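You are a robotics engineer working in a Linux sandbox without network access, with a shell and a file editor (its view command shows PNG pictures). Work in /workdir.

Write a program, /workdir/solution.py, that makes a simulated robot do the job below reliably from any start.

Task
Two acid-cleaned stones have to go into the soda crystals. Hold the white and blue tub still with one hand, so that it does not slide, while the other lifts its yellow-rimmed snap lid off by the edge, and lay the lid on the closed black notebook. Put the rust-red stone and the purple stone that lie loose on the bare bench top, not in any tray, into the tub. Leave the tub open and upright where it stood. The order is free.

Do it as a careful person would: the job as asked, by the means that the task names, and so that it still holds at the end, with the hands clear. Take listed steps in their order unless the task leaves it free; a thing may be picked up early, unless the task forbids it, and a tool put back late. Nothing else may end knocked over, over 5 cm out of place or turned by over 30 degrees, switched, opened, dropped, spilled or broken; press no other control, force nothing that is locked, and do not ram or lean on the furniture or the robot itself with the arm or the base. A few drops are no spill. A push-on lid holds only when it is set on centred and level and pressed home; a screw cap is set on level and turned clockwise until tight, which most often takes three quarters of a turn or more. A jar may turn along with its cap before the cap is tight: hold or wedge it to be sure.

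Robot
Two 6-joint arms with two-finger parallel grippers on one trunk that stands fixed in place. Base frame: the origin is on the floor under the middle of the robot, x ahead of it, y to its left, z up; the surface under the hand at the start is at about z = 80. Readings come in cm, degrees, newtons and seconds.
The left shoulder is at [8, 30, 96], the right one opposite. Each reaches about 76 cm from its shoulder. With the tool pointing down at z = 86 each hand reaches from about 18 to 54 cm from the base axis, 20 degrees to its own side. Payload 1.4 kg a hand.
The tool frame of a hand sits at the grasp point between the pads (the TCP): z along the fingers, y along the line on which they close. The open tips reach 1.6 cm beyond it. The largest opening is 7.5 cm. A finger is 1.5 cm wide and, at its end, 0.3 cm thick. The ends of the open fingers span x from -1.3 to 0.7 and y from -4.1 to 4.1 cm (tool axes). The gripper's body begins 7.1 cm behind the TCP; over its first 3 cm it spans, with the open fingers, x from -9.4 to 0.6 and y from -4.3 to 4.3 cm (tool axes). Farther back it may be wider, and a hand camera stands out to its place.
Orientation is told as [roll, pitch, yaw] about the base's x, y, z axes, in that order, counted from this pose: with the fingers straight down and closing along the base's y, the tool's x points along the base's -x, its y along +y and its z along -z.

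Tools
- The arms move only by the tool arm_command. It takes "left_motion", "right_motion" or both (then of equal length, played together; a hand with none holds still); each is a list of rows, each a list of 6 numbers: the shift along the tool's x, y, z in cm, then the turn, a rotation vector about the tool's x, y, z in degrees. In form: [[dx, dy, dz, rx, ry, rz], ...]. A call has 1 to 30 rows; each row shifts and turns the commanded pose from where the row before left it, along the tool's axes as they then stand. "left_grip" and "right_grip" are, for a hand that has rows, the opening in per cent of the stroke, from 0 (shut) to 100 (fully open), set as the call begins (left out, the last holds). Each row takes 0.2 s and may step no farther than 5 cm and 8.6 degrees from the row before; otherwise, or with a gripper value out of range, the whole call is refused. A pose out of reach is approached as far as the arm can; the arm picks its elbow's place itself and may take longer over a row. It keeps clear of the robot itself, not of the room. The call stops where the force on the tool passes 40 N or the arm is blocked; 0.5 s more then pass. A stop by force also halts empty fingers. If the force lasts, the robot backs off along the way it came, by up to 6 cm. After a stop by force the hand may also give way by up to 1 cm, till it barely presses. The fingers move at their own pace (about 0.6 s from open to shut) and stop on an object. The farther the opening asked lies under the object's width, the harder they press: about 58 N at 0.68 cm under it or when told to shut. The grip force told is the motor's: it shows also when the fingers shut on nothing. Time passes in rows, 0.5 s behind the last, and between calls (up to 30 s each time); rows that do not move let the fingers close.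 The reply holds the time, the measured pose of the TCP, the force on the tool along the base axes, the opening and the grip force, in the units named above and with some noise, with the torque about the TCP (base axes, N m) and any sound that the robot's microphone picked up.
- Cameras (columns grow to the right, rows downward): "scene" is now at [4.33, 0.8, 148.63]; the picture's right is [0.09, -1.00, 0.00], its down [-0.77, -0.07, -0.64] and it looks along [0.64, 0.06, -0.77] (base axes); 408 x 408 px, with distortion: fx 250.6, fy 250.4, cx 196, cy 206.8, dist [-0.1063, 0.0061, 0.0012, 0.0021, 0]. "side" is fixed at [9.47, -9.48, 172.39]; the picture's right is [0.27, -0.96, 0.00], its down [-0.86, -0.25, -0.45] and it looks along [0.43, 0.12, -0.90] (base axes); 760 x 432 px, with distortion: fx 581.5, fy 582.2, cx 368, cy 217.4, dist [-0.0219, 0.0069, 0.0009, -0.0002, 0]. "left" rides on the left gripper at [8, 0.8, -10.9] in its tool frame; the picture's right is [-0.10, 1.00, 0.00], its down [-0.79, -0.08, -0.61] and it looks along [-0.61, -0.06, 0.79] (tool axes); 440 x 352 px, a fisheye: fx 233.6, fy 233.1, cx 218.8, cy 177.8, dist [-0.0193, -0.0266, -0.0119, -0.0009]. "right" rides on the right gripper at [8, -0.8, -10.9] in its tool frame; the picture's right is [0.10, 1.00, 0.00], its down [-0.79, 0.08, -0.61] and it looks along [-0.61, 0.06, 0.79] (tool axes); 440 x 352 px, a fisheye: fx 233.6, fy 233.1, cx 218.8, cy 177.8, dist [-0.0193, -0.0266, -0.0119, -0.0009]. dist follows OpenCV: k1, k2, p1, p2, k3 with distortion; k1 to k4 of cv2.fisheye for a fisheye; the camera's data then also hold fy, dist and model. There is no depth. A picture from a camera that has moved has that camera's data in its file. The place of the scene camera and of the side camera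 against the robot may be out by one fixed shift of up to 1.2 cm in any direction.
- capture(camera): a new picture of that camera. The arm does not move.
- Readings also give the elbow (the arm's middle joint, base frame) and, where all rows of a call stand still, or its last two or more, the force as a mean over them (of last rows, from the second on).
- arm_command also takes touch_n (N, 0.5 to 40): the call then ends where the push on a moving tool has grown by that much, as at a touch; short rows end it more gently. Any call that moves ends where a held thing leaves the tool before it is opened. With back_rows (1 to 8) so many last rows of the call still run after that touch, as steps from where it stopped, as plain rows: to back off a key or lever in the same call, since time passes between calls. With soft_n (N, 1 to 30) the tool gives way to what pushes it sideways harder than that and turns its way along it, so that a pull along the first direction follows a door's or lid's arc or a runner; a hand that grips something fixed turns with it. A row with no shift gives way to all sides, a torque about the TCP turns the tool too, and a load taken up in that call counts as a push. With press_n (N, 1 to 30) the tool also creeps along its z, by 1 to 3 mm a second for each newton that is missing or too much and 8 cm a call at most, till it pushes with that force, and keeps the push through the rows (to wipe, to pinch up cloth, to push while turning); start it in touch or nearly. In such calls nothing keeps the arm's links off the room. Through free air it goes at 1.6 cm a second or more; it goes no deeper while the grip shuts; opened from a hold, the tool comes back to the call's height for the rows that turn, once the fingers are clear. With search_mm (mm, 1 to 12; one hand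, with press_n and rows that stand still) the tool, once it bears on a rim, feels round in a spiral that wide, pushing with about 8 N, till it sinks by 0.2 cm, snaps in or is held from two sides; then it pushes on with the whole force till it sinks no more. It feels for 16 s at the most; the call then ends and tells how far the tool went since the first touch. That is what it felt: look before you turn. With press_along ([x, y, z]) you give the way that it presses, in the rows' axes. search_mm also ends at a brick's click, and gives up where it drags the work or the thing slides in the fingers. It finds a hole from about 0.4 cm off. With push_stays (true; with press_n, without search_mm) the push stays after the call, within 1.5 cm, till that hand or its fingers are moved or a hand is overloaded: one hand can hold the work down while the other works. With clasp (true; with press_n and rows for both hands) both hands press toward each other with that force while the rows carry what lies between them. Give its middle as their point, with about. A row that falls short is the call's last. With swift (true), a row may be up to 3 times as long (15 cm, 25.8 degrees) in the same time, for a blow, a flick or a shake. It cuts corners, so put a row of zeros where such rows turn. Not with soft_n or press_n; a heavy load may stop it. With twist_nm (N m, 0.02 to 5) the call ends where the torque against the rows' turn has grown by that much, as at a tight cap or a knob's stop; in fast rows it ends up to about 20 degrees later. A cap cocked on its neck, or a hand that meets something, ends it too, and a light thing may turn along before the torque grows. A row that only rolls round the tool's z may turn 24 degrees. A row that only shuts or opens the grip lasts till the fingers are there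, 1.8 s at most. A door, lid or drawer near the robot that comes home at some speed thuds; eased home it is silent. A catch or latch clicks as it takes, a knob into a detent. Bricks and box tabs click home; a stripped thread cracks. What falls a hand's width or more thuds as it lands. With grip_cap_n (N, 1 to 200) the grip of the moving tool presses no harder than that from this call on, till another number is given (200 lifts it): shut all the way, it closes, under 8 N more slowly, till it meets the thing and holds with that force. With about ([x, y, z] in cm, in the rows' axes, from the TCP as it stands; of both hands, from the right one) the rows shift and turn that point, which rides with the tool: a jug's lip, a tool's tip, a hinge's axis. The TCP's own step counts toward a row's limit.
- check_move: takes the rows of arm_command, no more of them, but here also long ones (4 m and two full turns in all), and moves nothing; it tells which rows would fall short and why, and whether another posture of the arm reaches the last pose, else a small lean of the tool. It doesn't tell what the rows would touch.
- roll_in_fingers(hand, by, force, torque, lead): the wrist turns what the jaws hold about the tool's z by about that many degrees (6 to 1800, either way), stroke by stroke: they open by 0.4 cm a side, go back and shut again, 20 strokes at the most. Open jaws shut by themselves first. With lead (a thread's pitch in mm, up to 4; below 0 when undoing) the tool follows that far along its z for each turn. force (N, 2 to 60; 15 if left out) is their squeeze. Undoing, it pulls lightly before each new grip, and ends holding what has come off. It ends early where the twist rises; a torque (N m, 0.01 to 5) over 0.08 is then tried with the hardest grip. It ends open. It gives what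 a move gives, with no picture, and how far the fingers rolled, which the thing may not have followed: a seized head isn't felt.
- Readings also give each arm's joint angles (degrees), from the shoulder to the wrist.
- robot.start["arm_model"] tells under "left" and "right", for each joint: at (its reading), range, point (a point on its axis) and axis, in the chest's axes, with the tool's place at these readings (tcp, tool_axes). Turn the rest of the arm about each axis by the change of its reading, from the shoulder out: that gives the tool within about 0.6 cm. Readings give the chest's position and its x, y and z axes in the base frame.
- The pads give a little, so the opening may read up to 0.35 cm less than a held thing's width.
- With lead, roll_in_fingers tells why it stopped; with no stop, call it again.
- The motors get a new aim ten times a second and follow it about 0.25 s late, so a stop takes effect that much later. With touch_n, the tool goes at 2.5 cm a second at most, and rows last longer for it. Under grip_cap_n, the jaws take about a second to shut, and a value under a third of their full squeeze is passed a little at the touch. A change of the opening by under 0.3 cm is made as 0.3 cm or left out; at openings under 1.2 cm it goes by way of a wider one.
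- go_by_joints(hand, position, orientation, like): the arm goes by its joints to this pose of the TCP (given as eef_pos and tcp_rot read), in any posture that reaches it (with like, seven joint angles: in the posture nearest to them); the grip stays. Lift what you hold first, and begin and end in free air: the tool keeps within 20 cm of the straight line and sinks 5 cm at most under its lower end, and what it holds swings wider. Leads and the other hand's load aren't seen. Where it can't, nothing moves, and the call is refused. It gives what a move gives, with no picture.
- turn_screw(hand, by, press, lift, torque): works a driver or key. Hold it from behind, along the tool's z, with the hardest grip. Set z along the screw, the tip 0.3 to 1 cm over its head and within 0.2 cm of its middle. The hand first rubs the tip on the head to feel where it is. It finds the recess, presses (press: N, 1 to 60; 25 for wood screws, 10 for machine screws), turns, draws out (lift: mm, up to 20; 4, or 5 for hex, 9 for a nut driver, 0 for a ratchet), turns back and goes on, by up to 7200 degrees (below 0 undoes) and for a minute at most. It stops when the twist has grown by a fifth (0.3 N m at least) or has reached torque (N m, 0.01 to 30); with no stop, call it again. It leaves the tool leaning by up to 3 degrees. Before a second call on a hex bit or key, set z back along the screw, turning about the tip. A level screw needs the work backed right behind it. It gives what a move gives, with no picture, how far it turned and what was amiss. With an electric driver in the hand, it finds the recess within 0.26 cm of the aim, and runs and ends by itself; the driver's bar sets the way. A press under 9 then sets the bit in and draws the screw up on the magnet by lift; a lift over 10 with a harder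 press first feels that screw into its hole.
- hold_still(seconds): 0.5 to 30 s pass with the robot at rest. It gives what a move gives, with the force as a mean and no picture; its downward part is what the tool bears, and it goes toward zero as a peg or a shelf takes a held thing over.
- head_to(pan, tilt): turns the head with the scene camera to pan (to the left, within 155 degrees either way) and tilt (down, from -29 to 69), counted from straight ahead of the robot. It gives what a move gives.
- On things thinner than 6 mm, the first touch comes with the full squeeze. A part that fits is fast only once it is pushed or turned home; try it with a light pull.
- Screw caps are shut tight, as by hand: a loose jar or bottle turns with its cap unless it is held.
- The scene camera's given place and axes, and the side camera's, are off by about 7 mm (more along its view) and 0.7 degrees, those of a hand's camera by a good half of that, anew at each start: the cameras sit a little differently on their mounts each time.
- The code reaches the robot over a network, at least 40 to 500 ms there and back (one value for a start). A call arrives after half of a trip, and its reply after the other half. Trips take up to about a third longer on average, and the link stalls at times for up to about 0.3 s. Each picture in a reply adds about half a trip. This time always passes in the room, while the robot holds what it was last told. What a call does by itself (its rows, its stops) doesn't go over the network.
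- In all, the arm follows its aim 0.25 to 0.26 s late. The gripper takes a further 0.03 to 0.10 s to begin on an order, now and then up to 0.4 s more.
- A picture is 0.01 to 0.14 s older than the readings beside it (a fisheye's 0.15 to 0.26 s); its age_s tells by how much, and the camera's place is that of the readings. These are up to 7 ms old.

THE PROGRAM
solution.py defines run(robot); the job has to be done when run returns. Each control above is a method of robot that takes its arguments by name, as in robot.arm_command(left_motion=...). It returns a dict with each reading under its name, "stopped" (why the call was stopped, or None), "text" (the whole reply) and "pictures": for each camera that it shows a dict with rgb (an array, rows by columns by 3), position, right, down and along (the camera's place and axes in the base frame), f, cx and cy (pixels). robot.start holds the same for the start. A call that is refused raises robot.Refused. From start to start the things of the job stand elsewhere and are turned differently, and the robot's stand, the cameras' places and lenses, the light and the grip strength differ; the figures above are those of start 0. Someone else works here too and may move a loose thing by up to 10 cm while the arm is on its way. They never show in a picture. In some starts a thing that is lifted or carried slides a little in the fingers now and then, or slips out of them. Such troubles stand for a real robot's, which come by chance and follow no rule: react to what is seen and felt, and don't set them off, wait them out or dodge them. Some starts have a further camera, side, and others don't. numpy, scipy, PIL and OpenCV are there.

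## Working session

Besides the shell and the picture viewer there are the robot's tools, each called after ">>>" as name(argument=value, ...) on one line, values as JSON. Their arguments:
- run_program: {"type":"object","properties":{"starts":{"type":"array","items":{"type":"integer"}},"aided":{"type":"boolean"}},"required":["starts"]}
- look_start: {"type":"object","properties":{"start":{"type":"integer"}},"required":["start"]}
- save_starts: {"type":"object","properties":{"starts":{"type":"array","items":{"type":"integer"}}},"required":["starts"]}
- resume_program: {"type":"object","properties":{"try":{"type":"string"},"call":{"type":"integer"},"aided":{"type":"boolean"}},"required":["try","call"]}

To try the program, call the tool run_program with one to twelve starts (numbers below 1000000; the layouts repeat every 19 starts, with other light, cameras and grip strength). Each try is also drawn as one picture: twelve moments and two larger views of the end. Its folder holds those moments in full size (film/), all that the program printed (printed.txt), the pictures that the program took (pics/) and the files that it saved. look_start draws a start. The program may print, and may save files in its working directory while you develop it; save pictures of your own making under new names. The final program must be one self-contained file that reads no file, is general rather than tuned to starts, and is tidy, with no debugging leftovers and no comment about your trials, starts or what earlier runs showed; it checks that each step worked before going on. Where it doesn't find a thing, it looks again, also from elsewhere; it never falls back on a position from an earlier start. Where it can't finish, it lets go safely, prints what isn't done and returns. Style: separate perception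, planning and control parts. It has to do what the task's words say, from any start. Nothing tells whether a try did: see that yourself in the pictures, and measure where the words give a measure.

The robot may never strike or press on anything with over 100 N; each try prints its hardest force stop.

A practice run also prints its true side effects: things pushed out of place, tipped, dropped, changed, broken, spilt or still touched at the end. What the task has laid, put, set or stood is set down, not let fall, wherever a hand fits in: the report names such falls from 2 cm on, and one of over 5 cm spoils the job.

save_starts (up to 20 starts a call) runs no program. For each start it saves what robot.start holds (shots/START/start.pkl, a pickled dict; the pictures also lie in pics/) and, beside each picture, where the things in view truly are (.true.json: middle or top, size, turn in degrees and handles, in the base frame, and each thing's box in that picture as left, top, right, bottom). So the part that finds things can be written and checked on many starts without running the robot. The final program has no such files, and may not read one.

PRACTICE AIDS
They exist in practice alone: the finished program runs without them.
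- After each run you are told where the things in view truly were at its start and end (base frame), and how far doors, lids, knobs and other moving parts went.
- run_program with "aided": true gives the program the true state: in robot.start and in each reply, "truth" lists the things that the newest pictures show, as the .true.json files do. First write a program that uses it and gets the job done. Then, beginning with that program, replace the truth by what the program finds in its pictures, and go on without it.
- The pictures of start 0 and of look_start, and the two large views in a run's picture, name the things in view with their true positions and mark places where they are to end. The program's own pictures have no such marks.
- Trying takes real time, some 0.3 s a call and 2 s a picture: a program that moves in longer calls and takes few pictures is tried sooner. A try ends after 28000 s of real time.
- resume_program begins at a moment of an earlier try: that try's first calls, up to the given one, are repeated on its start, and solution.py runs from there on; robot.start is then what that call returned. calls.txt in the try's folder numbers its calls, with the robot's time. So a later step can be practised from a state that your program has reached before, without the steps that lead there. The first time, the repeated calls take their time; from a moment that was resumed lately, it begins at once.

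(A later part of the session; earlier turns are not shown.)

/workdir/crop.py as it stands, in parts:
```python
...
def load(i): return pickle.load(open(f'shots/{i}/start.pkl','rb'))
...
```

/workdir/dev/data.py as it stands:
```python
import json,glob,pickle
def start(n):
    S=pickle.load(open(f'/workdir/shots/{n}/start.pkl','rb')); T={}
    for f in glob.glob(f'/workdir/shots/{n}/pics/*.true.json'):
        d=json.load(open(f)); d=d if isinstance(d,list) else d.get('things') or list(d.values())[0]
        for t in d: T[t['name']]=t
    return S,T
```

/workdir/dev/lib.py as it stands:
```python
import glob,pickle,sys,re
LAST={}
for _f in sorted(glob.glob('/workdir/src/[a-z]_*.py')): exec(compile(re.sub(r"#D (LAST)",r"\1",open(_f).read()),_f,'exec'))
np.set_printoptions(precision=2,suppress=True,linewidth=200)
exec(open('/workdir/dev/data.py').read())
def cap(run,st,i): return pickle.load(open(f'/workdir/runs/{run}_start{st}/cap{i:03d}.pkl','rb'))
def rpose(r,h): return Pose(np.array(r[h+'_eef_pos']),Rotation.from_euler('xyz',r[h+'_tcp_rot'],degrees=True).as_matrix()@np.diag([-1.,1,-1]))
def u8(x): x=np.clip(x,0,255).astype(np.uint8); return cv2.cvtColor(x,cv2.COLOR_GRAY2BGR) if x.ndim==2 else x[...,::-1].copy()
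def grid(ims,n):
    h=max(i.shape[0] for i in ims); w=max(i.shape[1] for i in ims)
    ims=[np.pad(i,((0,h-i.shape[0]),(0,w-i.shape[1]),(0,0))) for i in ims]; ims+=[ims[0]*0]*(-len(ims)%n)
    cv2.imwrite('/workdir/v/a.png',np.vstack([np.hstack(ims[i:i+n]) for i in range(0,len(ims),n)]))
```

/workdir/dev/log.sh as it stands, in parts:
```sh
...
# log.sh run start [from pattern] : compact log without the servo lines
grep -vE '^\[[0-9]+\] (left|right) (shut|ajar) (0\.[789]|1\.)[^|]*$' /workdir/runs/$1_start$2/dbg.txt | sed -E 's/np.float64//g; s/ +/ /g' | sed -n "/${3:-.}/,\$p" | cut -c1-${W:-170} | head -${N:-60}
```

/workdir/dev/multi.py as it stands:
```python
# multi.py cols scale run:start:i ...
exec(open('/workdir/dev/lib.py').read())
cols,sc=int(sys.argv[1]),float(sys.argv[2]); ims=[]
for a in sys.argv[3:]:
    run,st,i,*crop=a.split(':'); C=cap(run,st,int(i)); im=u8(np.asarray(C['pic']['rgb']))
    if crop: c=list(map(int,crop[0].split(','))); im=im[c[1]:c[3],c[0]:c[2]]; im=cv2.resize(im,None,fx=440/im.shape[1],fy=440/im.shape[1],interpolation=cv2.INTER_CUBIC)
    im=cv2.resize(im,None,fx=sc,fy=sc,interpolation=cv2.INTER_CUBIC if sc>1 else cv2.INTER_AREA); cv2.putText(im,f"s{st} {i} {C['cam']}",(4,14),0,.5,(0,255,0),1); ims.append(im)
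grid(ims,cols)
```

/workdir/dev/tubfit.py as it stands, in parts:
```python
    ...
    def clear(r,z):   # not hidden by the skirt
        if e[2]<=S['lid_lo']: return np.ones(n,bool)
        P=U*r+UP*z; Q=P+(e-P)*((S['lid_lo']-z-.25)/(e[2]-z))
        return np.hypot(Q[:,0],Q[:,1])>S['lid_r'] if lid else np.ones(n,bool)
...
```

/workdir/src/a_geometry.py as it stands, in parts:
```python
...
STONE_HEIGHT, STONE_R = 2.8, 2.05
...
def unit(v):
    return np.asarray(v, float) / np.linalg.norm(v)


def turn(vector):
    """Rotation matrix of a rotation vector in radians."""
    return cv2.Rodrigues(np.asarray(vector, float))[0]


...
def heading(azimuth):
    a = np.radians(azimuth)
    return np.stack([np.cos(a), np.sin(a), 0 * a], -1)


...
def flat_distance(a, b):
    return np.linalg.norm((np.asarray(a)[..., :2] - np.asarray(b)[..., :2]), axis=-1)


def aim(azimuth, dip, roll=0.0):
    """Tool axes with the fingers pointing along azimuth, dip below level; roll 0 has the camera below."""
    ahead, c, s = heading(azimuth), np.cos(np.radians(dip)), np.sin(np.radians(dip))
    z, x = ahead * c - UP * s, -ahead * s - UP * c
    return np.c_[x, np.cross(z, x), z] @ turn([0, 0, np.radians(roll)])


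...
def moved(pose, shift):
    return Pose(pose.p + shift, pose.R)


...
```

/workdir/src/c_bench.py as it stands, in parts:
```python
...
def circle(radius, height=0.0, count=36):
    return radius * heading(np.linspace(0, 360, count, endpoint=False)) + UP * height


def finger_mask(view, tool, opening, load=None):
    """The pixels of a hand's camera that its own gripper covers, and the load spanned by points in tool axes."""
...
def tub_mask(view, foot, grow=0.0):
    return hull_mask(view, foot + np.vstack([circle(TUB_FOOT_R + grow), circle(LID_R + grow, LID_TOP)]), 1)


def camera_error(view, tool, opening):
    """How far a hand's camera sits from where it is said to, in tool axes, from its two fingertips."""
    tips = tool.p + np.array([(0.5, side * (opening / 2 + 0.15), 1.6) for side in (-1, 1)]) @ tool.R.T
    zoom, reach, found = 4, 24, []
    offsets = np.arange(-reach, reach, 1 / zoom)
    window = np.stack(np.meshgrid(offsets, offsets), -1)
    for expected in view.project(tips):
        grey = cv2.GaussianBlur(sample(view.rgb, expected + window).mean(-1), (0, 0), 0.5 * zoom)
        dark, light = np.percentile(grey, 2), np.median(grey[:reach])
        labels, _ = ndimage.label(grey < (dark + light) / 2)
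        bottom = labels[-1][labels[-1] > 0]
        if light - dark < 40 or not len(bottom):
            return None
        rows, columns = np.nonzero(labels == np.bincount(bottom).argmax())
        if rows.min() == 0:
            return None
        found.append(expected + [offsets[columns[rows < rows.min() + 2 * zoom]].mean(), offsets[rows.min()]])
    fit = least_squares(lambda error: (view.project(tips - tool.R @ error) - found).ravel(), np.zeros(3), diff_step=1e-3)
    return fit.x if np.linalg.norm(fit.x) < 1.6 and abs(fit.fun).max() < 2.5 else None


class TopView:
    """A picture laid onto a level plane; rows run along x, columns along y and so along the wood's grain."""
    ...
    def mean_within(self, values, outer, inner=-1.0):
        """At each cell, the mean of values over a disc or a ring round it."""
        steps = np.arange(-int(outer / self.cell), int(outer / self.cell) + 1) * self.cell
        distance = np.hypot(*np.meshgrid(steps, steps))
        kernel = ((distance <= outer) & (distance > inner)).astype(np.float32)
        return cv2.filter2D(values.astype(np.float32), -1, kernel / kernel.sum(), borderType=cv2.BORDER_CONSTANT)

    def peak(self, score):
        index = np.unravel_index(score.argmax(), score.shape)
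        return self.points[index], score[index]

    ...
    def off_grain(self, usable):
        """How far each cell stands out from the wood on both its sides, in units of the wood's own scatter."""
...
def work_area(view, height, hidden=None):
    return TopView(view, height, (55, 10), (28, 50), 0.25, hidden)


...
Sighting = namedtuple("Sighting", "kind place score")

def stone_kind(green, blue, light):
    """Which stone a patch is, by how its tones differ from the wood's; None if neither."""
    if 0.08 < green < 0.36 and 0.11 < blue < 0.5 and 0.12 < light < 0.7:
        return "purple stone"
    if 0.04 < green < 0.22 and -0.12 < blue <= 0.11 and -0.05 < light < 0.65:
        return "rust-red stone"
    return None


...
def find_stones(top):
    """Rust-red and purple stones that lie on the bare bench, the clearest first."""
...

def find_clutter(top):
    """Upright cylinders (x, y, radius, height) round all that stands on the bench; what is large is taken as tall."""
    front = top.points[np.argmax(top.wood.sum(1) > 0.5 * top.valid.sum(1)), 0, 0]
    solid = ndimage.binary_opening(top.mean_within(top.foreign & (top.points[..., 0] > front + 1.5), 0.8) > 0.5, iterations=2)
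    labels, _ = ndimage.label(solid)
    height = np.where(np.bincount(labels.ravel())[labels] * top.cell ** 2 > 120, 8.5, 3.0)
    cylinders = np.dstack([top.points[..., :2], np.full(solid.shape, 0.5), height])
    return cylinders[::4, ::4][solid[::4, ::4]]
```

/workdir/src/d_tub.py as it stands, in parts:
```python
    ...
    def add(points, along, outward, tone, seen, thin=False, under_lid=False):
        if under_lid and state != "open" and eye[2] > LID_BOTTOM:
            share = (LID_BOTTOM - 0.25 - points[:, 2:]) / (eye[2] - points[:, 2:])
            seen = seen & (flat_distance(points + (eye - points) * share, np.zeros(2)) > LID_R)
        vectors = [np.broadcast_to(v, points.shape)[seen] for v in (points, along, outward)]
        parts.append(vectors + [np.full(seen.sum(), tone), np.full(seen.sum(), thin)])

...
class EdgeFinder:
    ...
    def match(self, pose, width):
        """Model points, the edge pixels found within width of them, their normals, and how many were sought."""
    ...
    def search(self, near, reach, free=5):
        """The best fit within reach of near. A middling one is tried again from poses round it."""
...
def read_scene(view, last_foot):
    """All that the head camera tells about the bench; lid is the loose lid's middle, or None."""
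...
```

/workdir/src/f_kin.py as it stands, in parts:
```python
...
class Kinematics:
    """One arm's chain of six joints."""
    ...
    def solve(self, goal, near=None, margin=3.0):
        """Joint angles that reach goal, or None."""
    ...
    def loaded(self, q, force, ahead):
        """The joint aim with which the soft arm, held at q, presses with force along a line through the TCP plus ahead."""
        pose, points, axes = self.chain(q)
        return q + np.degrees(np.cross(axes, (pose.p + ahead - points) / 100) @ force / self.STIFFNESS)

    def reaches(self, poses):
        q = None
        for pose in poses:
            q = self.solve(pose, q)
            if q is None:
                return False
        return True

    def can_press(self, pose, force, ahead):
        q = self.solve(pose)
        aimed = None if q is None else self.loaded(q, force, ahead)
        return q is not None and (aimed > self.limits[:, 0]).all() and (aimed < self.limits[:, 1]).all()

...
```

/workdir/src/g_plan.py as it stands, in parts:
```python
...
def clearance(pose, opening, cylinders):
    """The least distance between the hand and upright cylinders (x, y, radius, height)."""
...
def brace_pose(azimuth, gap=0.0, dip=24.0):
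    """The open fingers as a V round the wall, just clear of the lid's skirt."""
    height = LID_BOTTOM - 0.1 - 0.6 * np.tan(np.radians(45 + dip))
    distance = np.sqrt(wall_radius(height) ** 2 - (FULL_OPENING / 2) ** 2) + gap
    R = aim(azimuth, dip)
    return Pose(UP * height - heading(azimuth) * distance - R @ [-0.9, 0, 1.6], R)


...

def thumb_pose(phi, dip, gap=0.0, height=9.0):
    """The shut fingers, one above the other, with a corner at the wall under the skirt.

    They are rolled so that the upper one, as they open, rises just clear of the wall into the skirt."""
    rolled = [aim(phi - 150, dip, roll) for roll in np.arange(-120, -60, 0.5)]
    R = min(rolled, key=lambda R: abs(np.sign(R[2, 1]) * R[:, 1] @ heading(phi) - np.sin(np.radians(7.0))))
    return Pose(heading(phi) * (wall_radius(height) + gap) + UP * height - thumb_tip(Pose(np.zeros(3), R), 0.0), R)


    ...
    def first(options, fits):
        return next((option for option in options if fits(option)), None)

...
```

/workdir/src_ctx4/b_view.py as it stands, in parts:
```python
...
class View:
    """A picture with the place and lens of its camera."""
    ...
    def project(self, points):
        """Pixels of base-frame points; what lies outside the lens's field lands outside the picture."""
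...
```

```bash
cd /workdir && nproc && cat > dev/t20.py <<'E'
# candidates and their features, on scene starts and on hand views
exec(open('/workdir/dev/lib.py').read())
from multiprocessing import Pool
def log_caps(run,st):
    out=[]
    for l in open(f'runs/{run}_start{st}/dbg.txt'):
        m=re.match(r'\[(\d+)\] (left|right) near \[([^\]]*)\]',l)
        if m: out.append((int(m[1]),m[2],np.array(m[3].split(),float)))
    return out
def feats(top,place):
    d=flat_distance(top.points,place); rgb=cv2.GaussianBlur(top.rgb,(0,0),.3/top.cell)
    ring=top.wood&(d>3)&(d<6); core=top.valid&(d<1.8)
    if ring.sum()<20: return None
    wood=np.median(rgb[ring],0); w=unit(wood-wood.mean()); n=unit(np.cross([1,1,1],w))
    m=rgb.mean(-1)+4; tint=rgb@n/m; sat=rgb@w/m; li=np.log(m/wood.mean())
    return np.r_[np.percentile(tint[core],[15,50,85]),np.percentile(sat[core],[15,50])/np.median(sat[ring]),np.percentile(li[core],[50,95]),np.percentile(tint[ring],[10,90])]
def one(job):
    LAST.clear()
    if job[0]=='s':
        S,T=start(job[1]); v=View(S['pictures']['scene']); 
        try: sc=read_scene(v,None)
        except Trouble as e: print(job,e); return []
        off=sc.foot-np.array(T['soda crystals tub']['centre']); off[2]=0
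        top=work_area(v,81.4,tub_mask(v,sc.foot,.2)); T=list(T.values()); rad=4
    else:
        _,run,st,i,side,near=job; C=cap(run,st,i); P=rpose(C['r'],side); v=View(C['pic']); hid=finger_mask(v,P,C['r'][side+'_gripper_width'])
        top=TopView(v,81.4,near,(12,15),.15,hid); find_stones(top); T=C['truth']; off=0; rad=4.5
    T={t['name'][12]:np.array(t['centre'])+off for t in T if t['name'].startswith('field-found')}
    out=[]
    for place,val,area,t in LAST.get('tones',[]):
        lab=next((k for k,c in T.items() if flat_distance(c,place)<rad),'-'); f=feats(top,place)
        if f is not None: out.append((job[:4],lab,place[:2],val,area,f))
    return out
if __name__=='__main__':
    jobs=[('s',n) for n in range(59)]
    for d in sorted(glob.glob('runs/03[5-9]_start*')+glob.glob('runs/0[4-9]?_start*')):
        run,st=re.match(r'runs/(\d+)_start(\d+)',d).groups(); seen=set()
        for i,side,near in log_caps(run,st):
            key=(side,tuple(np.round(rpose(cap(run,st,i)['r'],side).p/4)))
            if key not in seen: seen.add(key); jobs.append(('h',run,st,i,side,near))
    R=sum(Pool(4).map(one,jobs),[]); pickle.dump(R,open('v/feat.pkl','wb'))
    for cam in 'sh':
        for lab in 'jf-':
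            X=np.array([np.r_[r[3],r[4],r[5]] for r in R if r[0][0]==cam and r[1]==lab]); print(cam,lab,len(X),' score area t15 t50 t85 s15 s50 l50 l95 r10 r90')
            for q in (0,5,50,95,100): print('   ',q,np.percentile(X,q,axis=0))
E
time python3 dev/t20.py
```

```text
2
('s', 58) the notebook isn't seen
('s', 9) the notebook isn't seen
('s', 50) the notebook isn't seen
('s', 28) the notebook isn't seen
('s', 47) the notebook isn't seen
s j 51  score area t15 t50 t85 s15 s50 l50 l95 r10 r90
    0 [ 0.82  8.95  0.01  0.03  0.04  0.61  0.68  0.25  0.44 -0.03  0.01]
    5 [ 0.86 11.22  0.02  0.03  0.05  0.65  0.7   0.32  0.51 -0.03  0.01]
    50 [ 0.96 15.23  0.03  0.05  0.06  0.76  0.81  0.46  0.61 -0.02  0.02]
    95 [ 1.   18.25  0.04  0.06  0.09  0.84  0.89  0.64  0.75 -0.01  0.04]
    100 [ 1.   18.98  0.04  0.07  0.09  0.86  0.93  0.74  0.84 -0.01  0.04]
s f 53  score area t15 t50 t85 s15 s50 l50 l95 r10 r90
    0 [ 0.69  7.62 -0.12 -0.09 -0.07  0.09  0.18  0.26  0.52 -0.04  0.  ]
    5 [ 0.79 11.81 -0.11 -0.09 -0.06  0.15  0.25  0.38  0.55 -0.03  0.01]
    50 [ 0.98 18.18 -0.1  -0.06 -0.01  0.22  0.32  0.5   0.64 -0.02  0.02]
    95 [ 1.   21.5  -0.08 -0.04  0.01  0.32  0.42  0.62  0.75 -0.01  0.03]
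    100 [ 1.   23.29 -0.07 -0.04  0.02  0.35  0.43  0.74  0.89 -0.01  0.08]
s - 242  score area t15 t50 t85 s15 s50 l50 l95 r10 r90
    0 [ 0.4   5.04 -0.39 -0.36 -0.27 -1.51 -1.42 -0.61 -0.19 -0.15 -0.06]
    5 [ 0.49  5.52 -0.24 -0.2  -0.05 -0.74 -0.61 -0.22 -0.03 -0.08  0.  ]
    50 [ 0.7  11.37 -0.01 -0.    0.01  0.56  0.72  0.07  0.24 -0.02  0.04]
    95 [ 0.89 22.62  0.07  0.08  0.09  1.24  1.37  0.61  0.7  -0.    0.08]
    100 [ 1.   28.54  0.08  0.09  0.1   2.34  3.01  0.72  1.07  0.03  0.11]
h j 17  score area t15 t50 t85 s15 s50 l50 l95 r10 r90
    0 [ 0.73  9.45  0.    0.03  0.05  0.58  0.71 -0.09  0.2  -0.05 -0.01]
    5 [ 0.73 10.06  0.01  0.03  0.05  0.58  0.72 -0.    0.31 -0.05 -0.  ]
    50 [ 0.92 16.26  0.01  0.05  0.08  0.86  0.94  0.35  0.51 -0.03  0.01]
    95 [ 0.98 19.23  0.04  0.06  0.1   1.06  1.19  0.72  0.82 -0.02  0.04]
    100 [ 0.98 19.65  0.04  0.07  0.11  1.1   1.21  0.74  0.83 -0.01  0.04]
h f 3  score area t15 t50 t85 s15 s50 l50 l95 r10 r90
    0 [ 0.91 10.98 -0.15 -0.07  0.02  0.09  0.29  0.07  0.18 -0.03  0.01]
    5 [ 0.91 11.18 -0.15 -0.07  0.02  0.09  0.3   0.11  0.22 -0.03  0.02]
    50 [ 0.93 12.97 -0.14 -0.06  0.03  0.13  0.31  0.39  0.54 -0.02  0.03]
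    95 [ 0.98 15.7  -0.09 -0.03  0.05  0.29  0.49  0.47  0.66 -0.02  0.04]
    100 [ 0.98 16.   -0.08 -0.03  0.06  0.31  0.51  0.48  0.67 -0.02  0.04]
h - 30  score area t15 t50 t85 s15 s50 l50 l95 r10 r90
    0 [ 0.42  5.21 -0.05 -0.04 -0.01  0.1   0.19 -0.22 -0.1  -0.05  0.  ]
    5 [ 0.43  5.4  -0.03 -0.02 -0.01  0.31  0.4  -0.21 -0.03 -0.04  0.  ]
    50 [ 0.65  9.5   0.01  0.02  0.04  0.92  1.04  0.04  0.15 -0.02  0.03]
    95 [ 0.82 20.33  0.05  0.08  0.1   1.36  1.54  0.32  0.51 -0.01  0.09]
    100 [ 0.9  23.11  0.08  0.09  0.13  1.6   1.8   0.53  0.58  0.    0.18]
real	0m17.745s
user	0m29.543s
sys	0m0.832s
```

```bash
cd /workdir && cat > dev/t21.py <<'E'
exec(open('/workdir/dev/lib.py').read())
np.set_printoptions(precision=3)
R=pickle.load(open('v/feat.pkl','rb'))
def kind(r):
    t15,t50,t85,s15,s50,l50,l95,r10,r90=r[5]
    if r[3]<.55: return '-'
    if t15<-.06 and t85>-.1 and .1<s50<.62 and 0<l50 and l95<1.0: return 'f'
    if t50>.02 and t85>.035 and .55<s50<1.3 and .15<l95<1 and t85>r90: return 'j'
    return '-'
for r in R:
    if kind(r)!=r[1] and r[2][0]<78: print(r[0],r[1],kind(r),r[2].round(0),f'{r[3]:.2f} a{r[4]:.0f}',r[5])
for n in range(59):
    got={r[1] for r in R if r[0]==('s',n) and kind(r)==r[1]}
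    if not {'j','f'}<=got: print(n,n%19,got-{'-'},end='; ')
E
python3 dev/t21.py
```

```text
('s', 3) - f [ 68. -38.] 0.74 a13 [-0.145  0.005  0.057 -0.053  0.461  0.098  0.648 -0.022  0.034]
('s', 6) - f [ 73. -38.] 0.71 a15 [-0.215 -0.082  0.016 -0.384  0.389  0.119  0.578 -0.029  0.034]
('s', 8) - j [ 69. -39.] 0.75 a6 [-0.02   0.021  0.081  0.505  0.615 -0.088  0.588 -0.034  0.024]
('s', 13) - f [41. 46.] 0.80 a15 [-0.064 -0.031 -0.016  0.014  0.107  0.244  0.283 -0.092 -0.034]
('s', 17) - j [ 72. -37.] 0.70 a6 [-0.007  0.034  0.089  0.474  0.599  0.064  0.636 -0.024  0.034]
('s', 20) - j [ 77. -35.] 0.61 a6 [-0.006  0.037  0.085  0.547  0.669 -0.029  0.566 -0.025  0.024]
('s', 22) - j [ 69. -36.] 0.73 a6 [-0.016  0.029  0.077  0.493  0.608  0.038  0.667 -0.028  0.032]
('s', 25) - j [ 75. -36.] 0.66 a6 [-0.018  0.025  0.072  0.537  0.637 -0.039  0.66  -0.033  0.031]
('s', 27) - j [ 68. -33.] 0.67 a6 [-0.019  0.022  0.065  0.443  0.594  0.033  0.675 -0.031  0.033]
('s', 36) - f [ 67. -39.] 0.63 a14 [-0.229 -0.084  0.004 -0.497  0.433  0.036  0.547 -0.039  0.034]
('s', 44) - j [ 75. -39.] 0.66 a5 [-0.014  0.035  0.075  0.516  0.631  0.085  0.713 -0.034  0.025]
('s', 46) - j [ 71. -39.] 0.71 a6 [-0.01   0.03   0.094  0.603  0.72  -0.019  0.539 -0.03   0.029]
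('s', 52) - f [ 68. -38.] 0.69 a16 [-0.231 -0.072  0.012 -0.501  0.347  0.176  0.583 -0.02   0.034]
9 9 set(); 13 13 {'f'}; 28 9 set(); 32 13 {'f'}; 40 2 {'j'}; 47 9 set(); 50 12 set(); 51 13 {'f'}; 58 1 set(); 
```

```bash
cd /workdir && tail -9 runs/035_start4/dbg.txt | sed -E 's/np.float64//g' | cut -c1-200; echo; tail -14 runs/035_start6/dbg.txt | sed -E 's/np.float64//g'| cut -c1-200; python3 dev/multi.py 4 1 035:4:56 035:4:57 035:4:58 035:4:59 035:2:31 035:2:32 035:1:45 035:1:46
```

```text
[54] out | J[54.3 16.4 83.2]/3
[55] scene 0.77 foot [54.71 17.05] nb [48. 34.75] lid [47.25 34.25 82.15] purp [65.7 -7.55] 0.90 | J[54.3 16.4 83.1]/3
[55] pick purple stone right az11/dip46 7.50 -0.13 relay 
[56] right near [65.7 -7.55 81.4 ] purp [64.93 -7.19] 0.91 rust [70.42 7.61] 0.54 
[57] right near [64.93 -7.19 81.4 ] purp [65.73 -6.92] 0.99 
[57] touch 80.97 [(0.32), (0.29), (0.77), (0.04)] [-8. -4. 4.] 
[58] at stone [-0.03 -0.03 -0.17] 
[59] held 0.00 0.00 | F[66.3 -6.5 81.4]/0
[59] TROUBLE the right hand has lost the purple stone 

[158] at stone [-1.58 -0.01 0.08] 
[158]  left hand out of reach, approached as far as the arm can: row 3 (row 3: the arm is stretched; short by 0.5 cm and 0.0 degrees) | J[59.9 1.1 81.8]/17
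[159] held 2.96 2.96 
[159]  left hand out of reach, approached as far as the arm can: row 4 (row 4: the arm can't take that pose from this posture; short by 1.2 cm and 1.0 degrees) | J[58.2 2.0 82.9]/15
[159] touch 81.40 [(0.59), (0.39), (0.81), (0.54), (0.3), (0.07)] [1. 1. 5.] | J[58.0 2.4 81.9]/18
[160] scene 0.70 foot [64.95 18.66] nb [56.25 34.5 ] lid [56.5 35. 82.15] rust [57.68 2.76] 0.99 purp [ 68.49 -12.13] 0.95 purp [ 80.74 -18.45] 0.92 rust [ 75.38 -36.6 ] 0.76 | J[57.8 2.4 81.4]/0
[160] pick rust-red stone left az-28/dip60 7.50 4.50 relay 
[161] left near [57.68 2.76 81.4 ] purp [ 46.67 -11.86] 0.88 rust [60.22 0.07] 0.87 
[162] left near [60.22 0.07 81.4 ] rust [61.52 0.37] 0.80 
[162]  left hand out of reach, approached as far as the arm can: row 2 (row 2: the arm can't take that pose from this posture; short by 1.1 cm and 0.0 degrees) 
[162] touch 81.85 [(0.48), (2.08), (0.69), (0.08), (0.12)] [ 6. -4. 3.] 
[163] at stone [ 0.14 -0.05 0. ] 
[164] held 3.15 3.15 | J[57.1 2.7 83.6]/1
[164] touch 81.37 [(0.38), (0.6), (1.05), (0.28), (0.26), (0.03)] [ 6. -3. 8.] | J[54.2 3.9 81.4]/0
```

View /workdir/v/a.png

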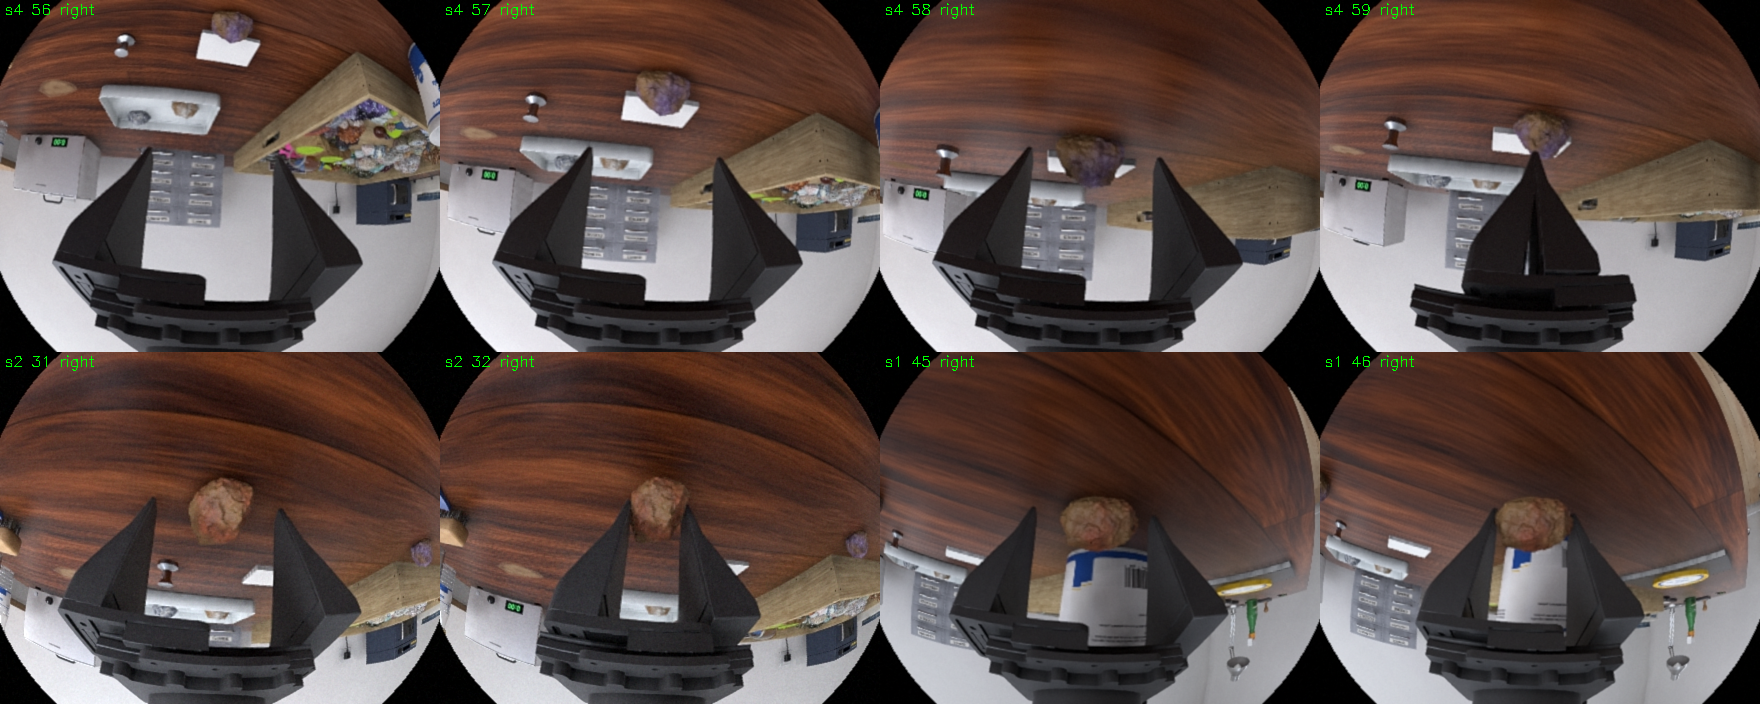

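```bash
cd /workdir && cat > dev/t22.py <<'E'
# true camera pose by resection from the truth boxes; stone in the tool frame at each pick
exec(open('/workdir/dev/lib.py').read())
def ray(v,px):
    f=least_squares(lambda a:v.project(v.p+v.R@np.r_[a,1])-px,(np.array(px)-v.centre)/v.focal); return unit(v.R@np.r_[f.x,1])
def true_view(C):
    v=View(C['pic']); pts=[];px=[]
    for t in C['truth']:
        b=t.get('box')
        if b and min(b[:2])>2 and b[2]<437 and b[3]<349 and max(t['size'])<12: pts.append(t['centre']); px.append([(b[0]+b[2])/2,(b[1]+b[3])/2])
    pts,px=np.array(pts),np.array(px); p0,R0=v.p.copy(),v.R.copy()
    def f(x):
        v.p=p0+x[:3]; v.R=turn(x[3:])@R0; return np.r_[(v.project(pts)-px).ravel(),x[:3]*.5,x[3:]*10]
    r=least_squares(f,np.zeros(6),loss='soft_l1'); e=f(r.x); return v,len(pts),np.median(abs(e[:-6])),r.x
if __name__=='__main__':
    C=cap('035',4,57); print(C['truth'][0]); print([t['name'] for t in C['truth']])
E
python3 dev/t22.py
```

```text
{'name': 'soda crystals tub', 'centre': [53.5, 16.7, 85.4], 'size': [11.0, 11.0, 10.7], 'yaw': -11.0, 'tilt': 0, 'foot_top_z': [80.0, 90.7]}
['soda crystals tub', 'field-found jasper', 'field-found fluorite', 'porcelain streak plate', 'steel pin magnet', 'pale amethyst', 'big amethyst cluster', 'small dark amethyst', 'field-found quartz', 'grey and purple jasper', 'long dark amethyst', 'white plastic tray', 'pink jasper note', 'small bismuth bar', 'red banded jasper', 'bismuth crystal']
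```

```bash
cd /workdir && cat > dev/t23.py <<'E'
exec(open('/workdir/dev/t22.py').read().split("if __name__")[0])
err={'4':None}
print([l[:60] for l in open('runs/035_start4/dbg.txt') if 'camera error' in l])
E=np.array(re.search(r'right \[([^\]]*)',open('runs/035_start4/dbg.txt').read())[1].split(),float)
for ce in (E,E*0):
    rays=[]
    for i,px,w in ((56,(231,26),41),(57,(223,92),54),(58,(211,159),68)):
        C=cap('035',4,i); P=rpose(C['r'],'right'); v=View(C['pic'],P.R@ce); d=ray(v,px); rays.append((v.p,d))
        print(i,'tcp',P.p,'cam',v.p,'elev',np.degrees(np.arcsin(d[2])).round(1),'at 81.4',v.p+d*(81.4-v.p[2])/d[2],'at 82.37',v.p+d*(82.37-v.p[2])/d[2],'range by 4.2 cm',4.2*233/w)
    for S in ((0,1),(1,2),(0,2),(0,1,2)):
        A=sum(np.eye(3)-np.outer(rays[k][1],rays[k][1]) for k in S); b=sum((np.eye(3)-np.outer(rays[k][1],rays[k][1]))@rays[k][0] for k in S); X=np.linalg.solve(A,b); print(S,X,'tool',(X-P.p)@P.R,[np.linalg.norm(X-r[0]).round(1) for r in rays])
E
python3 dev/t23.py; grep -h "camera error" runs/035*/dbg.txt | cut -c1-50
```

```text
['[0] camera error left [-0.19 -0.73 0.29] | T[53.0 16.8 85.4]', '[1] camera error right [-0.51 0.43 0.99] \n']
56 tcp [60.21 -8.98 97.16] cam [ 48.14 -11.67  98.83] elev -45.0 at 81.4 [64.99 -7.26 81.4 ] at 82.37 [64.05 -7.51 82.37] range by 4.2 cm 23.86829268292683
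57 tcp [61.71 -8.05 88.47] cam [ 49.68 -10.72  90.57] elev -30.4 at 81.4 [64.88 -7.09 81.4 ] at 82.37 [63.28 -7.47 82.37] range by 4.2 cm 18.122222222222224
58 tcp [63.45 -7.46 82.74] cam [ 51.43 -10.22  84.78] elev -13.3 at 81.4 [65.46 -7.26 81.4 ] at 82.37 [61.44 -8.11 82.37] range by 4.2 cm 14.391176470588235
(0, 1) [65.08 -7.14 81.28] tool [-0.21  0.02  2.2 ] [np.float64(24.8), np.float64(18.3), np.float64(14.4)]
(1, 2) [64.5  -7.32 81.64] tool [-0.01 -0.06  1.53] [np.float64(24.1), np.float64(17.6), np.float64(13.7)]
(0, 2) [64.85 -7.35 81.55] tool [-0.19 -0.14  1.83] [np.float64(24.4), np.float64(18.0), np.float64(14.1)]
(0, 1, 2) [64.81 -7.27 81.53] tool [-0.16 -0.06  1.82] [np.float64(24.4), np.float64(18.0), np.float64(14.1)]
56 tcp [60.21 -8.98 97.16] cam [ 47.17 -12.29  99.16] elev -45.0 at 81.4 [64.34 -7.79 81.4 ] at 82.37 [63.4  -8.04 82.37] range by 4.2 cm 23.86829268292683
57 tcp [61.71 -8.05 88.47] cam [ 48.73 -11.33  90.95] elev -30.4 at 81.4 [64.55 -7.55 81.4 ] at 82.37 [62.94 -7.93 82.37] range by 4.2 cm 18.122222222222224
58 tcp [63.45 -7.46 82.74] cam [ 50.48 -10.84  85.15] elev -13.3 at 81.4 [66.03 -7.56 81.4 ] at 82.37 [62.01 -8.41 82.37] range by 4.2 cm 14.391176470588235
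(0, 1) [64.   -7.78 81.74] tool [ 0.34 -0.42  1.05] [np.float64(24.6), np.float64(18.2), np.float64(14.3)]
(1, 2) [63.57 -7.93 82.  ] tool [ 0.49 -0.48  0.56] [np.float64(24.1), np.float64(17.7), np.float64(13.8)]
(0, 2) [63.83 -7.98 81.93] tool [ 0.35 -0.58  0.78] [np.float64(24.4), np.float64(17.9), np.float64(14.0)]
(0, 1, 2) [63.8  -7.9  81.92] tool [ 0.38 -0.49  0.77] [np.float64(24.4), np.float64(17.9), np.float64(14.0)]
[0] camera error left [-0.08 -0.52 0.79] | T[63.1 
[1] camera error right [0.45 0.42 0.21] 
[0] camera error left [0.45 0.02 0.66] | T[42.9 -0
[1] camera error right [-0.49 0.32 0.67] 
[0] camera error left [-0.8 0.03 0.81] | T[43.7 14
[1] camera error right [-0.07 0.32 0.24] 
[0] camera error left [-0.19 -0.73 0.29] | T[53.0 
[1] camera error right [-0.51 0.43 0.99] 
[0] camera error left [-0.07 -0.2 0.06] | T[50.1 1
[1] camera error right [-0.85 0.16 0.42] 
[0] camera error left [-0.18 -0.2 -0.07] | T[64.0 
[1] camera error right [-0.35 -0.05 0.13] 
```

```bash
cd /workdir && python3 - <<'E'
def sub(f,a,b):
    s=open(f).read(); assert s.count(a)==1,(f,a,s.count(a)); open(f,'w').write(s.replace(a,b))
s=open('src/c_bench.py').read()
a=s.index('def stone_kind'); b=s.index('def find_clutter')
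s=s[:a]+'''def stone_kind(top, place):
    """Which of the two stones lies at place; None if neither.

    Hues are taken against the wood's round it, which neither shade nor sheen changes."""
    distance = flat_distance(top.points, place)
    core, ring = top.valid & (distance < 1.8), top.wood & (distance > 3) & (distance < 6)
    if not ring.any():
        return None
    rgb = cv2.GaussianBlur(top.rgb, (0, 0), 0.3 / top.cell)
    wood, grey = np.median(rgb[ring], 0), rgb.mean(-1) + 4
    red = unit(wood - wood.mean())
    yellow, saturation = rgb @ unit(np.cross([1, 1, 1], red)) / grey, rgb @ red / grey
    low, middle, high = np.percentile(yellow[core], (15, 50, 85))
    saturation = np.median(saturation[core]) / np.median(saturation[ring])
    if not 1.15 < np.percentile(grey[core], 95) / wood.mean() < 2.7:
        return None
    if -0.2 < low < -0.055 and high > -0.1 and 0.12 < saturation < 0.62:
        return "purple stone"
    if middle > 0.02 and high > max(0.035, np.percentile(yellow[ring], 90)) and 0.55 < saturation < 1.35:
        return "rust-red stone"
    return None


def stone_middle(top, place, weight):
    """The middle of a stone from the near end of its patch; its clean top can look like the wood."""
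    away = unit((place - top.eye) * [1, 1, 0])
    slope = flat_distance(place, top.eye) / (top.eye[2] - place[2])
    along = (top.points[weight > 0.5] - place) @ away
    #D LAST.setdefault('patch',[]).append((place,weight,np.percentile(along,[1,99]),np.hypot(STONE_R, slope * STONE_HEIGHT / 2)))
    return place + away * (np.percentile(along, 2) + 1.0 * np.hypot(STONE_R, slope * STONE_HEIGHT / 2))


def find_stones(top):
    """Things of a stone's size that lie on the bare bench, the clearest first."""
    labels, _ = ndimage.label(top.mean_within(top.foreign, 0.5) > 0.85)
    large = np.bincount(labels.ravel())[labels] * top.cell ** 2 > 22
    other = (labels > 0) & (large | (top.light > top.wood_light + 1.0))
    usable = top.valid & (top.mean_within(other, 1.2) < 0.01)
    stony = np.clip((top.off_grain(usable) - 2.2) / 2.5, 0, 1) * usable
    score = top.mean_within(stony, 1.5) - 1.5 * top.mean_within(stony, 4.2, 3.2)
    bare = top.mean_within(top.wood, 5.5, 3.0) / np.maximum(top.mean_within(top.valid, 5.5, 3.0), 0.3)
    score *= np.clip((bare - 0.45) / 0.25, 0, 1)
    patches, _ = ndimage.label(ndimage.binary_opening(stony > 0.5, iterations=int(0.5 / top.cell)))
    sightings = []
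    for _ in range(8):
        place, value = top.peak(score)
        if value < 0.55:
            break
        score[flat_distance(top.points, place) < 3.8] = 0
        votes = np.bincount(patches[flat_distance(top.points, place) < 1.5], minlength=2)
        patch = stony * (patches == 1 + votes[1:].argmax())
        weight = patch * (flat_distance(top.points, place) < 3.2)
        if weight.sum() * top.cell ** 2 < 7:
            continue
        for _ in range(3):
            place = np.tensordot(weight, top.points, 2) / weight.sum()
            weight = patch * (flat_distance(top.points, place) < 3.2)
        sightings.append(Sighting(stone_kind(top, place), stone_middle(top, place, weight), value))
    return sightings


'''+s[b:]
open('src/c_bench.py','w').write(s)
sub('src/c_bench.py','side * (opening / 2 + 0.15), 1.6)','side * (opening / 2 + 0.28), 1.6)')
E
cat > dev/t24.py <<'E'
# overlay of patches and middles in hand views:  t24.py run:start:i ...
exec(open('/workdir/dev/t20.py').read().split("def feats")[0])
ims=[]
for a in sys.argv[1:]:
    run,st,i=a.split(':'); i=int(i); side,near=next((s,n) for k,s,n in log_caps(run,st) if k==i)
    C=cap(run,st,i); P=rpose(C['r'],side); v=View(C['pic']); LAST.clear()
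    top=TopView(v,81.4,near,(12,15),.15,finger_mask(v,P,C['r'][side+'_gripper_width'])); S=find_stones(top)
    k=min(range(len(S)),key=lambda k:flat_distance(S[k].place,near)) if S else None
    c=v.project(near if k is None else S[k].place); z=3; o=np.round(c-45); 
    im=cv2.warpAffine(u8(v.rgb*1.4),np.float32([[z,0,-z*o[0]],[0,z,-z*o[1]]]),(90*z,90*z),flags=cv2.INTER_CUBIC)
    if k is not None:
        pl,w,ext,half=LAST['patch'][k]
        edge=(w>.5)&~ndimage.binary_erosion(w>.5)
        for p in v.project(top.points[edge]): cv2.circle(im,tuple(map(int,(p-o)*z)),1,(255,255,0),-1)
        for p,col in ((pl,(0,255,0)),(S[k].place,(255,0,255))): cv2.drawMarker(im,tuple(map(int,(v.project(p)-o)*z)),col,0,12,2)
        cv2.putText(im,f"{a[4:]} {str(S[k].kind)[:4]} {S[k].score:.2f} {ext[1]-ext[0]:.1f}/{2*half:.1f}",(2,12),0,.45,(0,255,0),1)
    ims.append(im)
grid(ims,6)
E
python3 dev/t24.py 035:1:{28,29,43,44} 035:2:{29,30} 035:3:{36,37} 035:4:{29,30,56,57} 035:5:{28,33} 035:6:{156,157} 034:0:{1,2,9,10} 033:0:{26,27} 2>&1 | tail -3
```

```text
    run,st,i=a.split(':'); i=int(i); side,near=next((s,n) for k,s,n in log_caps(run,st) if k==i)
                                               ~~~~^^^^^^^^^^^^^^^^^^^^^^^^^^^^^^^^^^^^^^^^^^^^^
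StopIteration
```

```bash
cd /workdir && sed -i 's/(left|right) near /(left|right) (?:\\S+ )?near /' dev/t20.py && python3 dev/t24.py 035:1:{28,29,43,44} 035:2:{29,30} 035:3:{36,37} 035:4:{29,30,56,57} 035:5:{28,33} 035:6:{156,157} 034:0:{1,2,9,10} 033:0:{26,27} 2>&1 | tail -3
```

```text
(no output)
```

View /workdir/v/a.png

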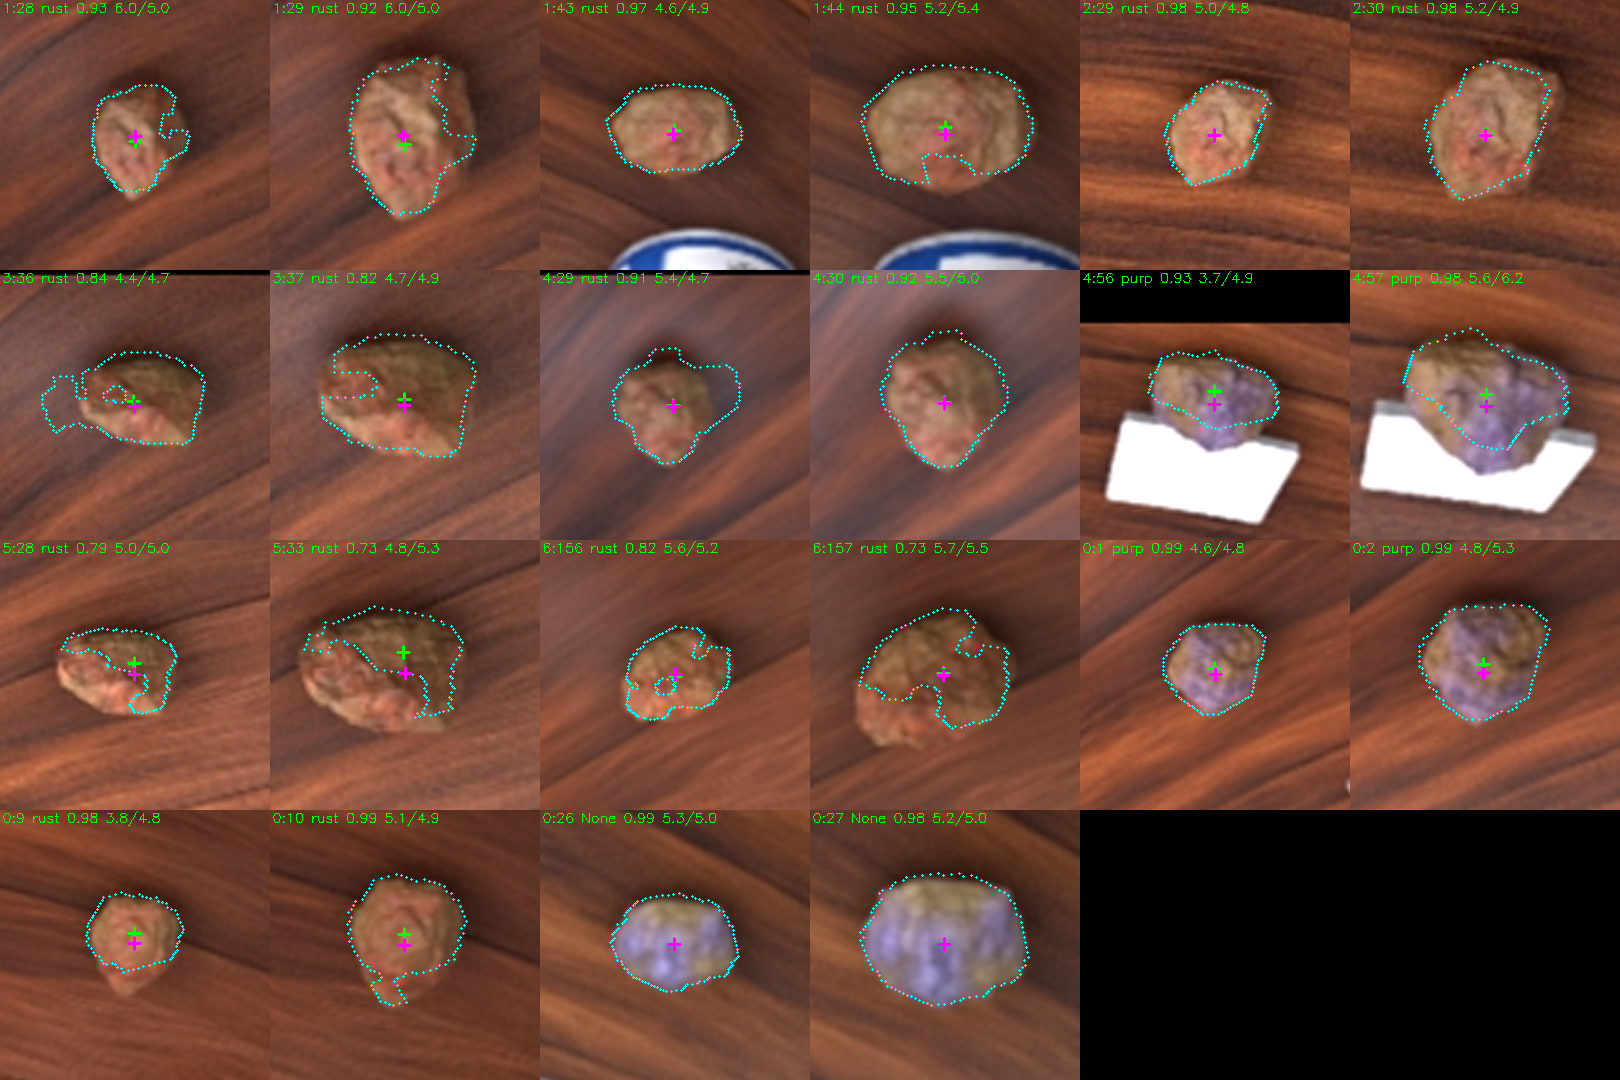

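```bash
cd /workdir && python3 - <<'E'
def sub(f,a,b):
    s=open(f).read(); assert s.count(a)==1,(f,a,s.count(a)); open(f,'w').write(s.replace(a,b))
sub('src/c_bench.py','side * (opening / 2 + 0.28), 1.6)','side * (opening / 2 + 0.15), 1.6)')
sub('src/c_bench.py','np.percentile(along, 2) + 1.0 *','np.percentile(along, 2) + 1.12 *')
sub('src/c_bench.py','if -0.2 < low < -0.055 and high > -0.1 and 0.12 < saturation < 0.62:','if low < (-0.055 if saturation > 0.12 else -0.1) and high > -0.17 and saturation < 0.62:')
sub('src/g_plan.py','def thumb_pose(phi, dip, gap=0.0, height=9.0):','def thumb_pose(phi, slant, dip, gap=0.0, height=8.8):')
sub('src/g_plan.py','aim(phi - 150, dip, roll) for roll','aim(phi - 180 + slant, dip, roll) for roll')
E
cat > dev/t25.py <<'E'
exec(open('/workdir/dev/lib.py').read())
for st,i,off in ((6,2,(0.2,2)),(1,2,(.8,1.5))):
    C=cap('035',st,i); sc=read_scene(View(C['pic']),None); S,T=start(st)
    L,R=[Kinematics(S['arm_model'][s],np.array(S['chest position'])) for s in ('left','right')]
    print(st,sc.foot,'elbow limits',R.limits[2]); fr=sc.foot+np.r_[off,0]
    for az in range(44,80,4):
        q=R.solve(moved(brace_pose(az),fr)); print(az,None if q is None else (q.round(0),R.loaded(q,24*heading(az+10),5.7*heading(az)).round(0)))
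    for slant in (30,45,60):
      for dip in (8,16,24):
        row=[]
        for phi in range(52,101,8):
            P=moved(thumb_pose(phi,slant,dip),sc.foot); ok=L.reaches([P,moved(P,1.5*unit(P.p-L.points[0]))]) and L.can_press(P,-24*heading(phi),np.zeros(3))
            row.append(f"{phi}:{'Y' if ok else '-'}{clearance(P,2,sc.clutter):4.1f}")
        print(slant,dip,*row)
E
python3 dev/t25.py; python3 dev/multi.py 3 1.2 035:1:27:110,80,290,224 035:6:155:110,80,290,224 035:6:16
```

```text
6 [64.05 14.88 80.  ] elbow limits [  2. 175.]
44 (array([37., 60., 60., -6., 84., -3.]), array([ 40.,  58.,  57., -24.,  78.,  -2.]))
48 (array([36., 60., 59., -5., 79., -5.]), array([ 40.,  59.,  56., -23.,  72.,  -5.]))
52 (array([34., 61., 57., -3., 74., -7.]), array([ 39.,  60.,  54., -20.,  67.,  -7.]))
56 (array([ 33.,  63.,  54.,  -1.,  69., -10.]), array([ 39.,  62.,  51., -17.,  62.,  -9.]))
60 (array([ 32.,  65.,  49.,   3.,  65., -12.]), array([ 39.,  64.,  47., -13.,  56., -12.]))
64 (array([ 31.,  68.,  43.,   7.,  60., -15.]), array([ 38.,  67.,  41.,  -7.,  51., -14.]))
68 (array([ 30.,  72.,  34.,  13.,  56., -18.]), array([ 38.,  72.,  32.,   0.,  46., -17.]))
72 None
76 None
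30 8 52:--0.5 60:--0.3 68:--0.4 76:--0.2 84:Y 0.6 92:Y 1.8 100:Y 4.2
30 16 52:--0.3 60:--0.4 68:--0.3 76:--0.3 84:Y 0.8 92:Y 2.2 100:Y 4.4
30 24 52:--0.4 60:--0.4 68:--0.2 76:- 0.0 84:- 1.0 92:Y 2.9 100:Y 4.8
45 8 52:--0.4 60:--0.4 68:Y-0.5 76:Y 0.9 84:Y 2.8 92:Y 4.8 100:Y 6.6
45 16 52:--0.2 60:--0.2 68:--0.2 76:Y 1.0 84:Y 3.0 92:Y 4.9 100:Y 6.7
45 24 52:--0.2 60:--0.4 68:--0.1 76:Y 1.4 84:Y 3.3 92:Y 5.1 100:Y 6.8
60 8 52:--0.4 60:Y-0.3 68:Y 1.6 76:Y 3.3 84:Y 5.1 92:Y 6.7 100:Y 7.9
60 16 52:--0.3 60:Y-0.0 68:Y 1.8 76:Y 3.3 84:Y 5.1 92:Y 6.6 100:Y 7.7
60 24 52:--0.3 60:Y 0.5 68:Y 2.0 76:Y 3.5 84:Y 5.1 92:Y 6.6 100:Y 7.5
1 [62.71 11.14 80.  ] elbow limits [  2. 175.]
44 (array([ 34.,  52.,  75., -13.,  81.,  -4.]), array([ 38.,  51.,  72., -31.,  74.,  -4.]))
48 (array([ 32.,  53.,  74., -12.,  76.,  -6.]), array([ 37.,  51.,  70., -29.,  69.,  -6.]))
52 (array([ 31.,  54.,  72., -10.,  71.,  -9.]), array([ 36.,  52.,  68., -26.,  64.,  -8.]))
56 (array([ 30.,  55.,  69.,  -8.,  66., -11.]), array([ 36.,  54.,  66., -23.,  58., -11.]))
60 (array([ 29.,  57.,  65.,  -5.,  62., -14.]), array([ 35.,  56.,  63., -19.,  53., -13.]))
64 (array([ 27.,  59.,  61.,  -1.,  57., -17.]), array([ 35.,  58.,  58., -14.,  48., -16.]))
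68 (array([ 26.,  61.,  55.,   4.,  53., -20.]), array([ 34.,  61.,  53.,  -8.,  43., -19.]))
72 (array([ 25.,  65.,  48.,  10.,  48., -23.]), array([ 34.,  64.,  46.,  -1.,  38., -23.]))
76 (array([ 24.,  70.,  37.,  19.,  44., -27.]), array([ 34.,  70.,  35.,   9.,  33., -27.]))
30 8 52:--0.3 60:--0.3 68:--0.3 76:Y 0.2 84:Y 1.1 92:Y 3.0 100:Y 5.5
30 16 52:--0.3 60:--0.4 68:--0.3 76:- 0.5 84:Y 1.7 92:Y 3.3 100:Y 5.6
30 24 52:--0.4 60:--0.4 68:--0.1 76:- 0.5 84:Y 2.8 92:Y 3.8 100:Y 5.9
45 8 52:--0.3 60:--0.3 68:Y 0.2 76:Y 2.5 84:Y 4.6 92:Y 6.8 100:Y 8.2
45 16 52:--0.3 60:--0.3 68:Y 0.7 76:Y 2.8 84:Y 4.3 92:Y 6.6 100:Y 8.2
45 24 52:--0.3 60:--0.1 68:Y 1.2 76:Y 2.9 84:Y 4.4 92:Y 6.7 100:Y 8.1
60 8 52:Y-0.5 60:Y 0.6 68:Y 3.0 76:Y 5.5 84:Y 6.8 92:Y 8.0 100:Y 8.9
60 16 52:--0.0 60:Y 0.9 68:Y 3.3 76:Y 5.4 84:Y 6.7 92:Y 7.8 100:Y 8.7
60 24 52:- 0.4 60:Y 1.3 68:Y 3.7 76:Y 5.3 84:Y 6.6 92:Y 7.7 100:Y 8.6
```

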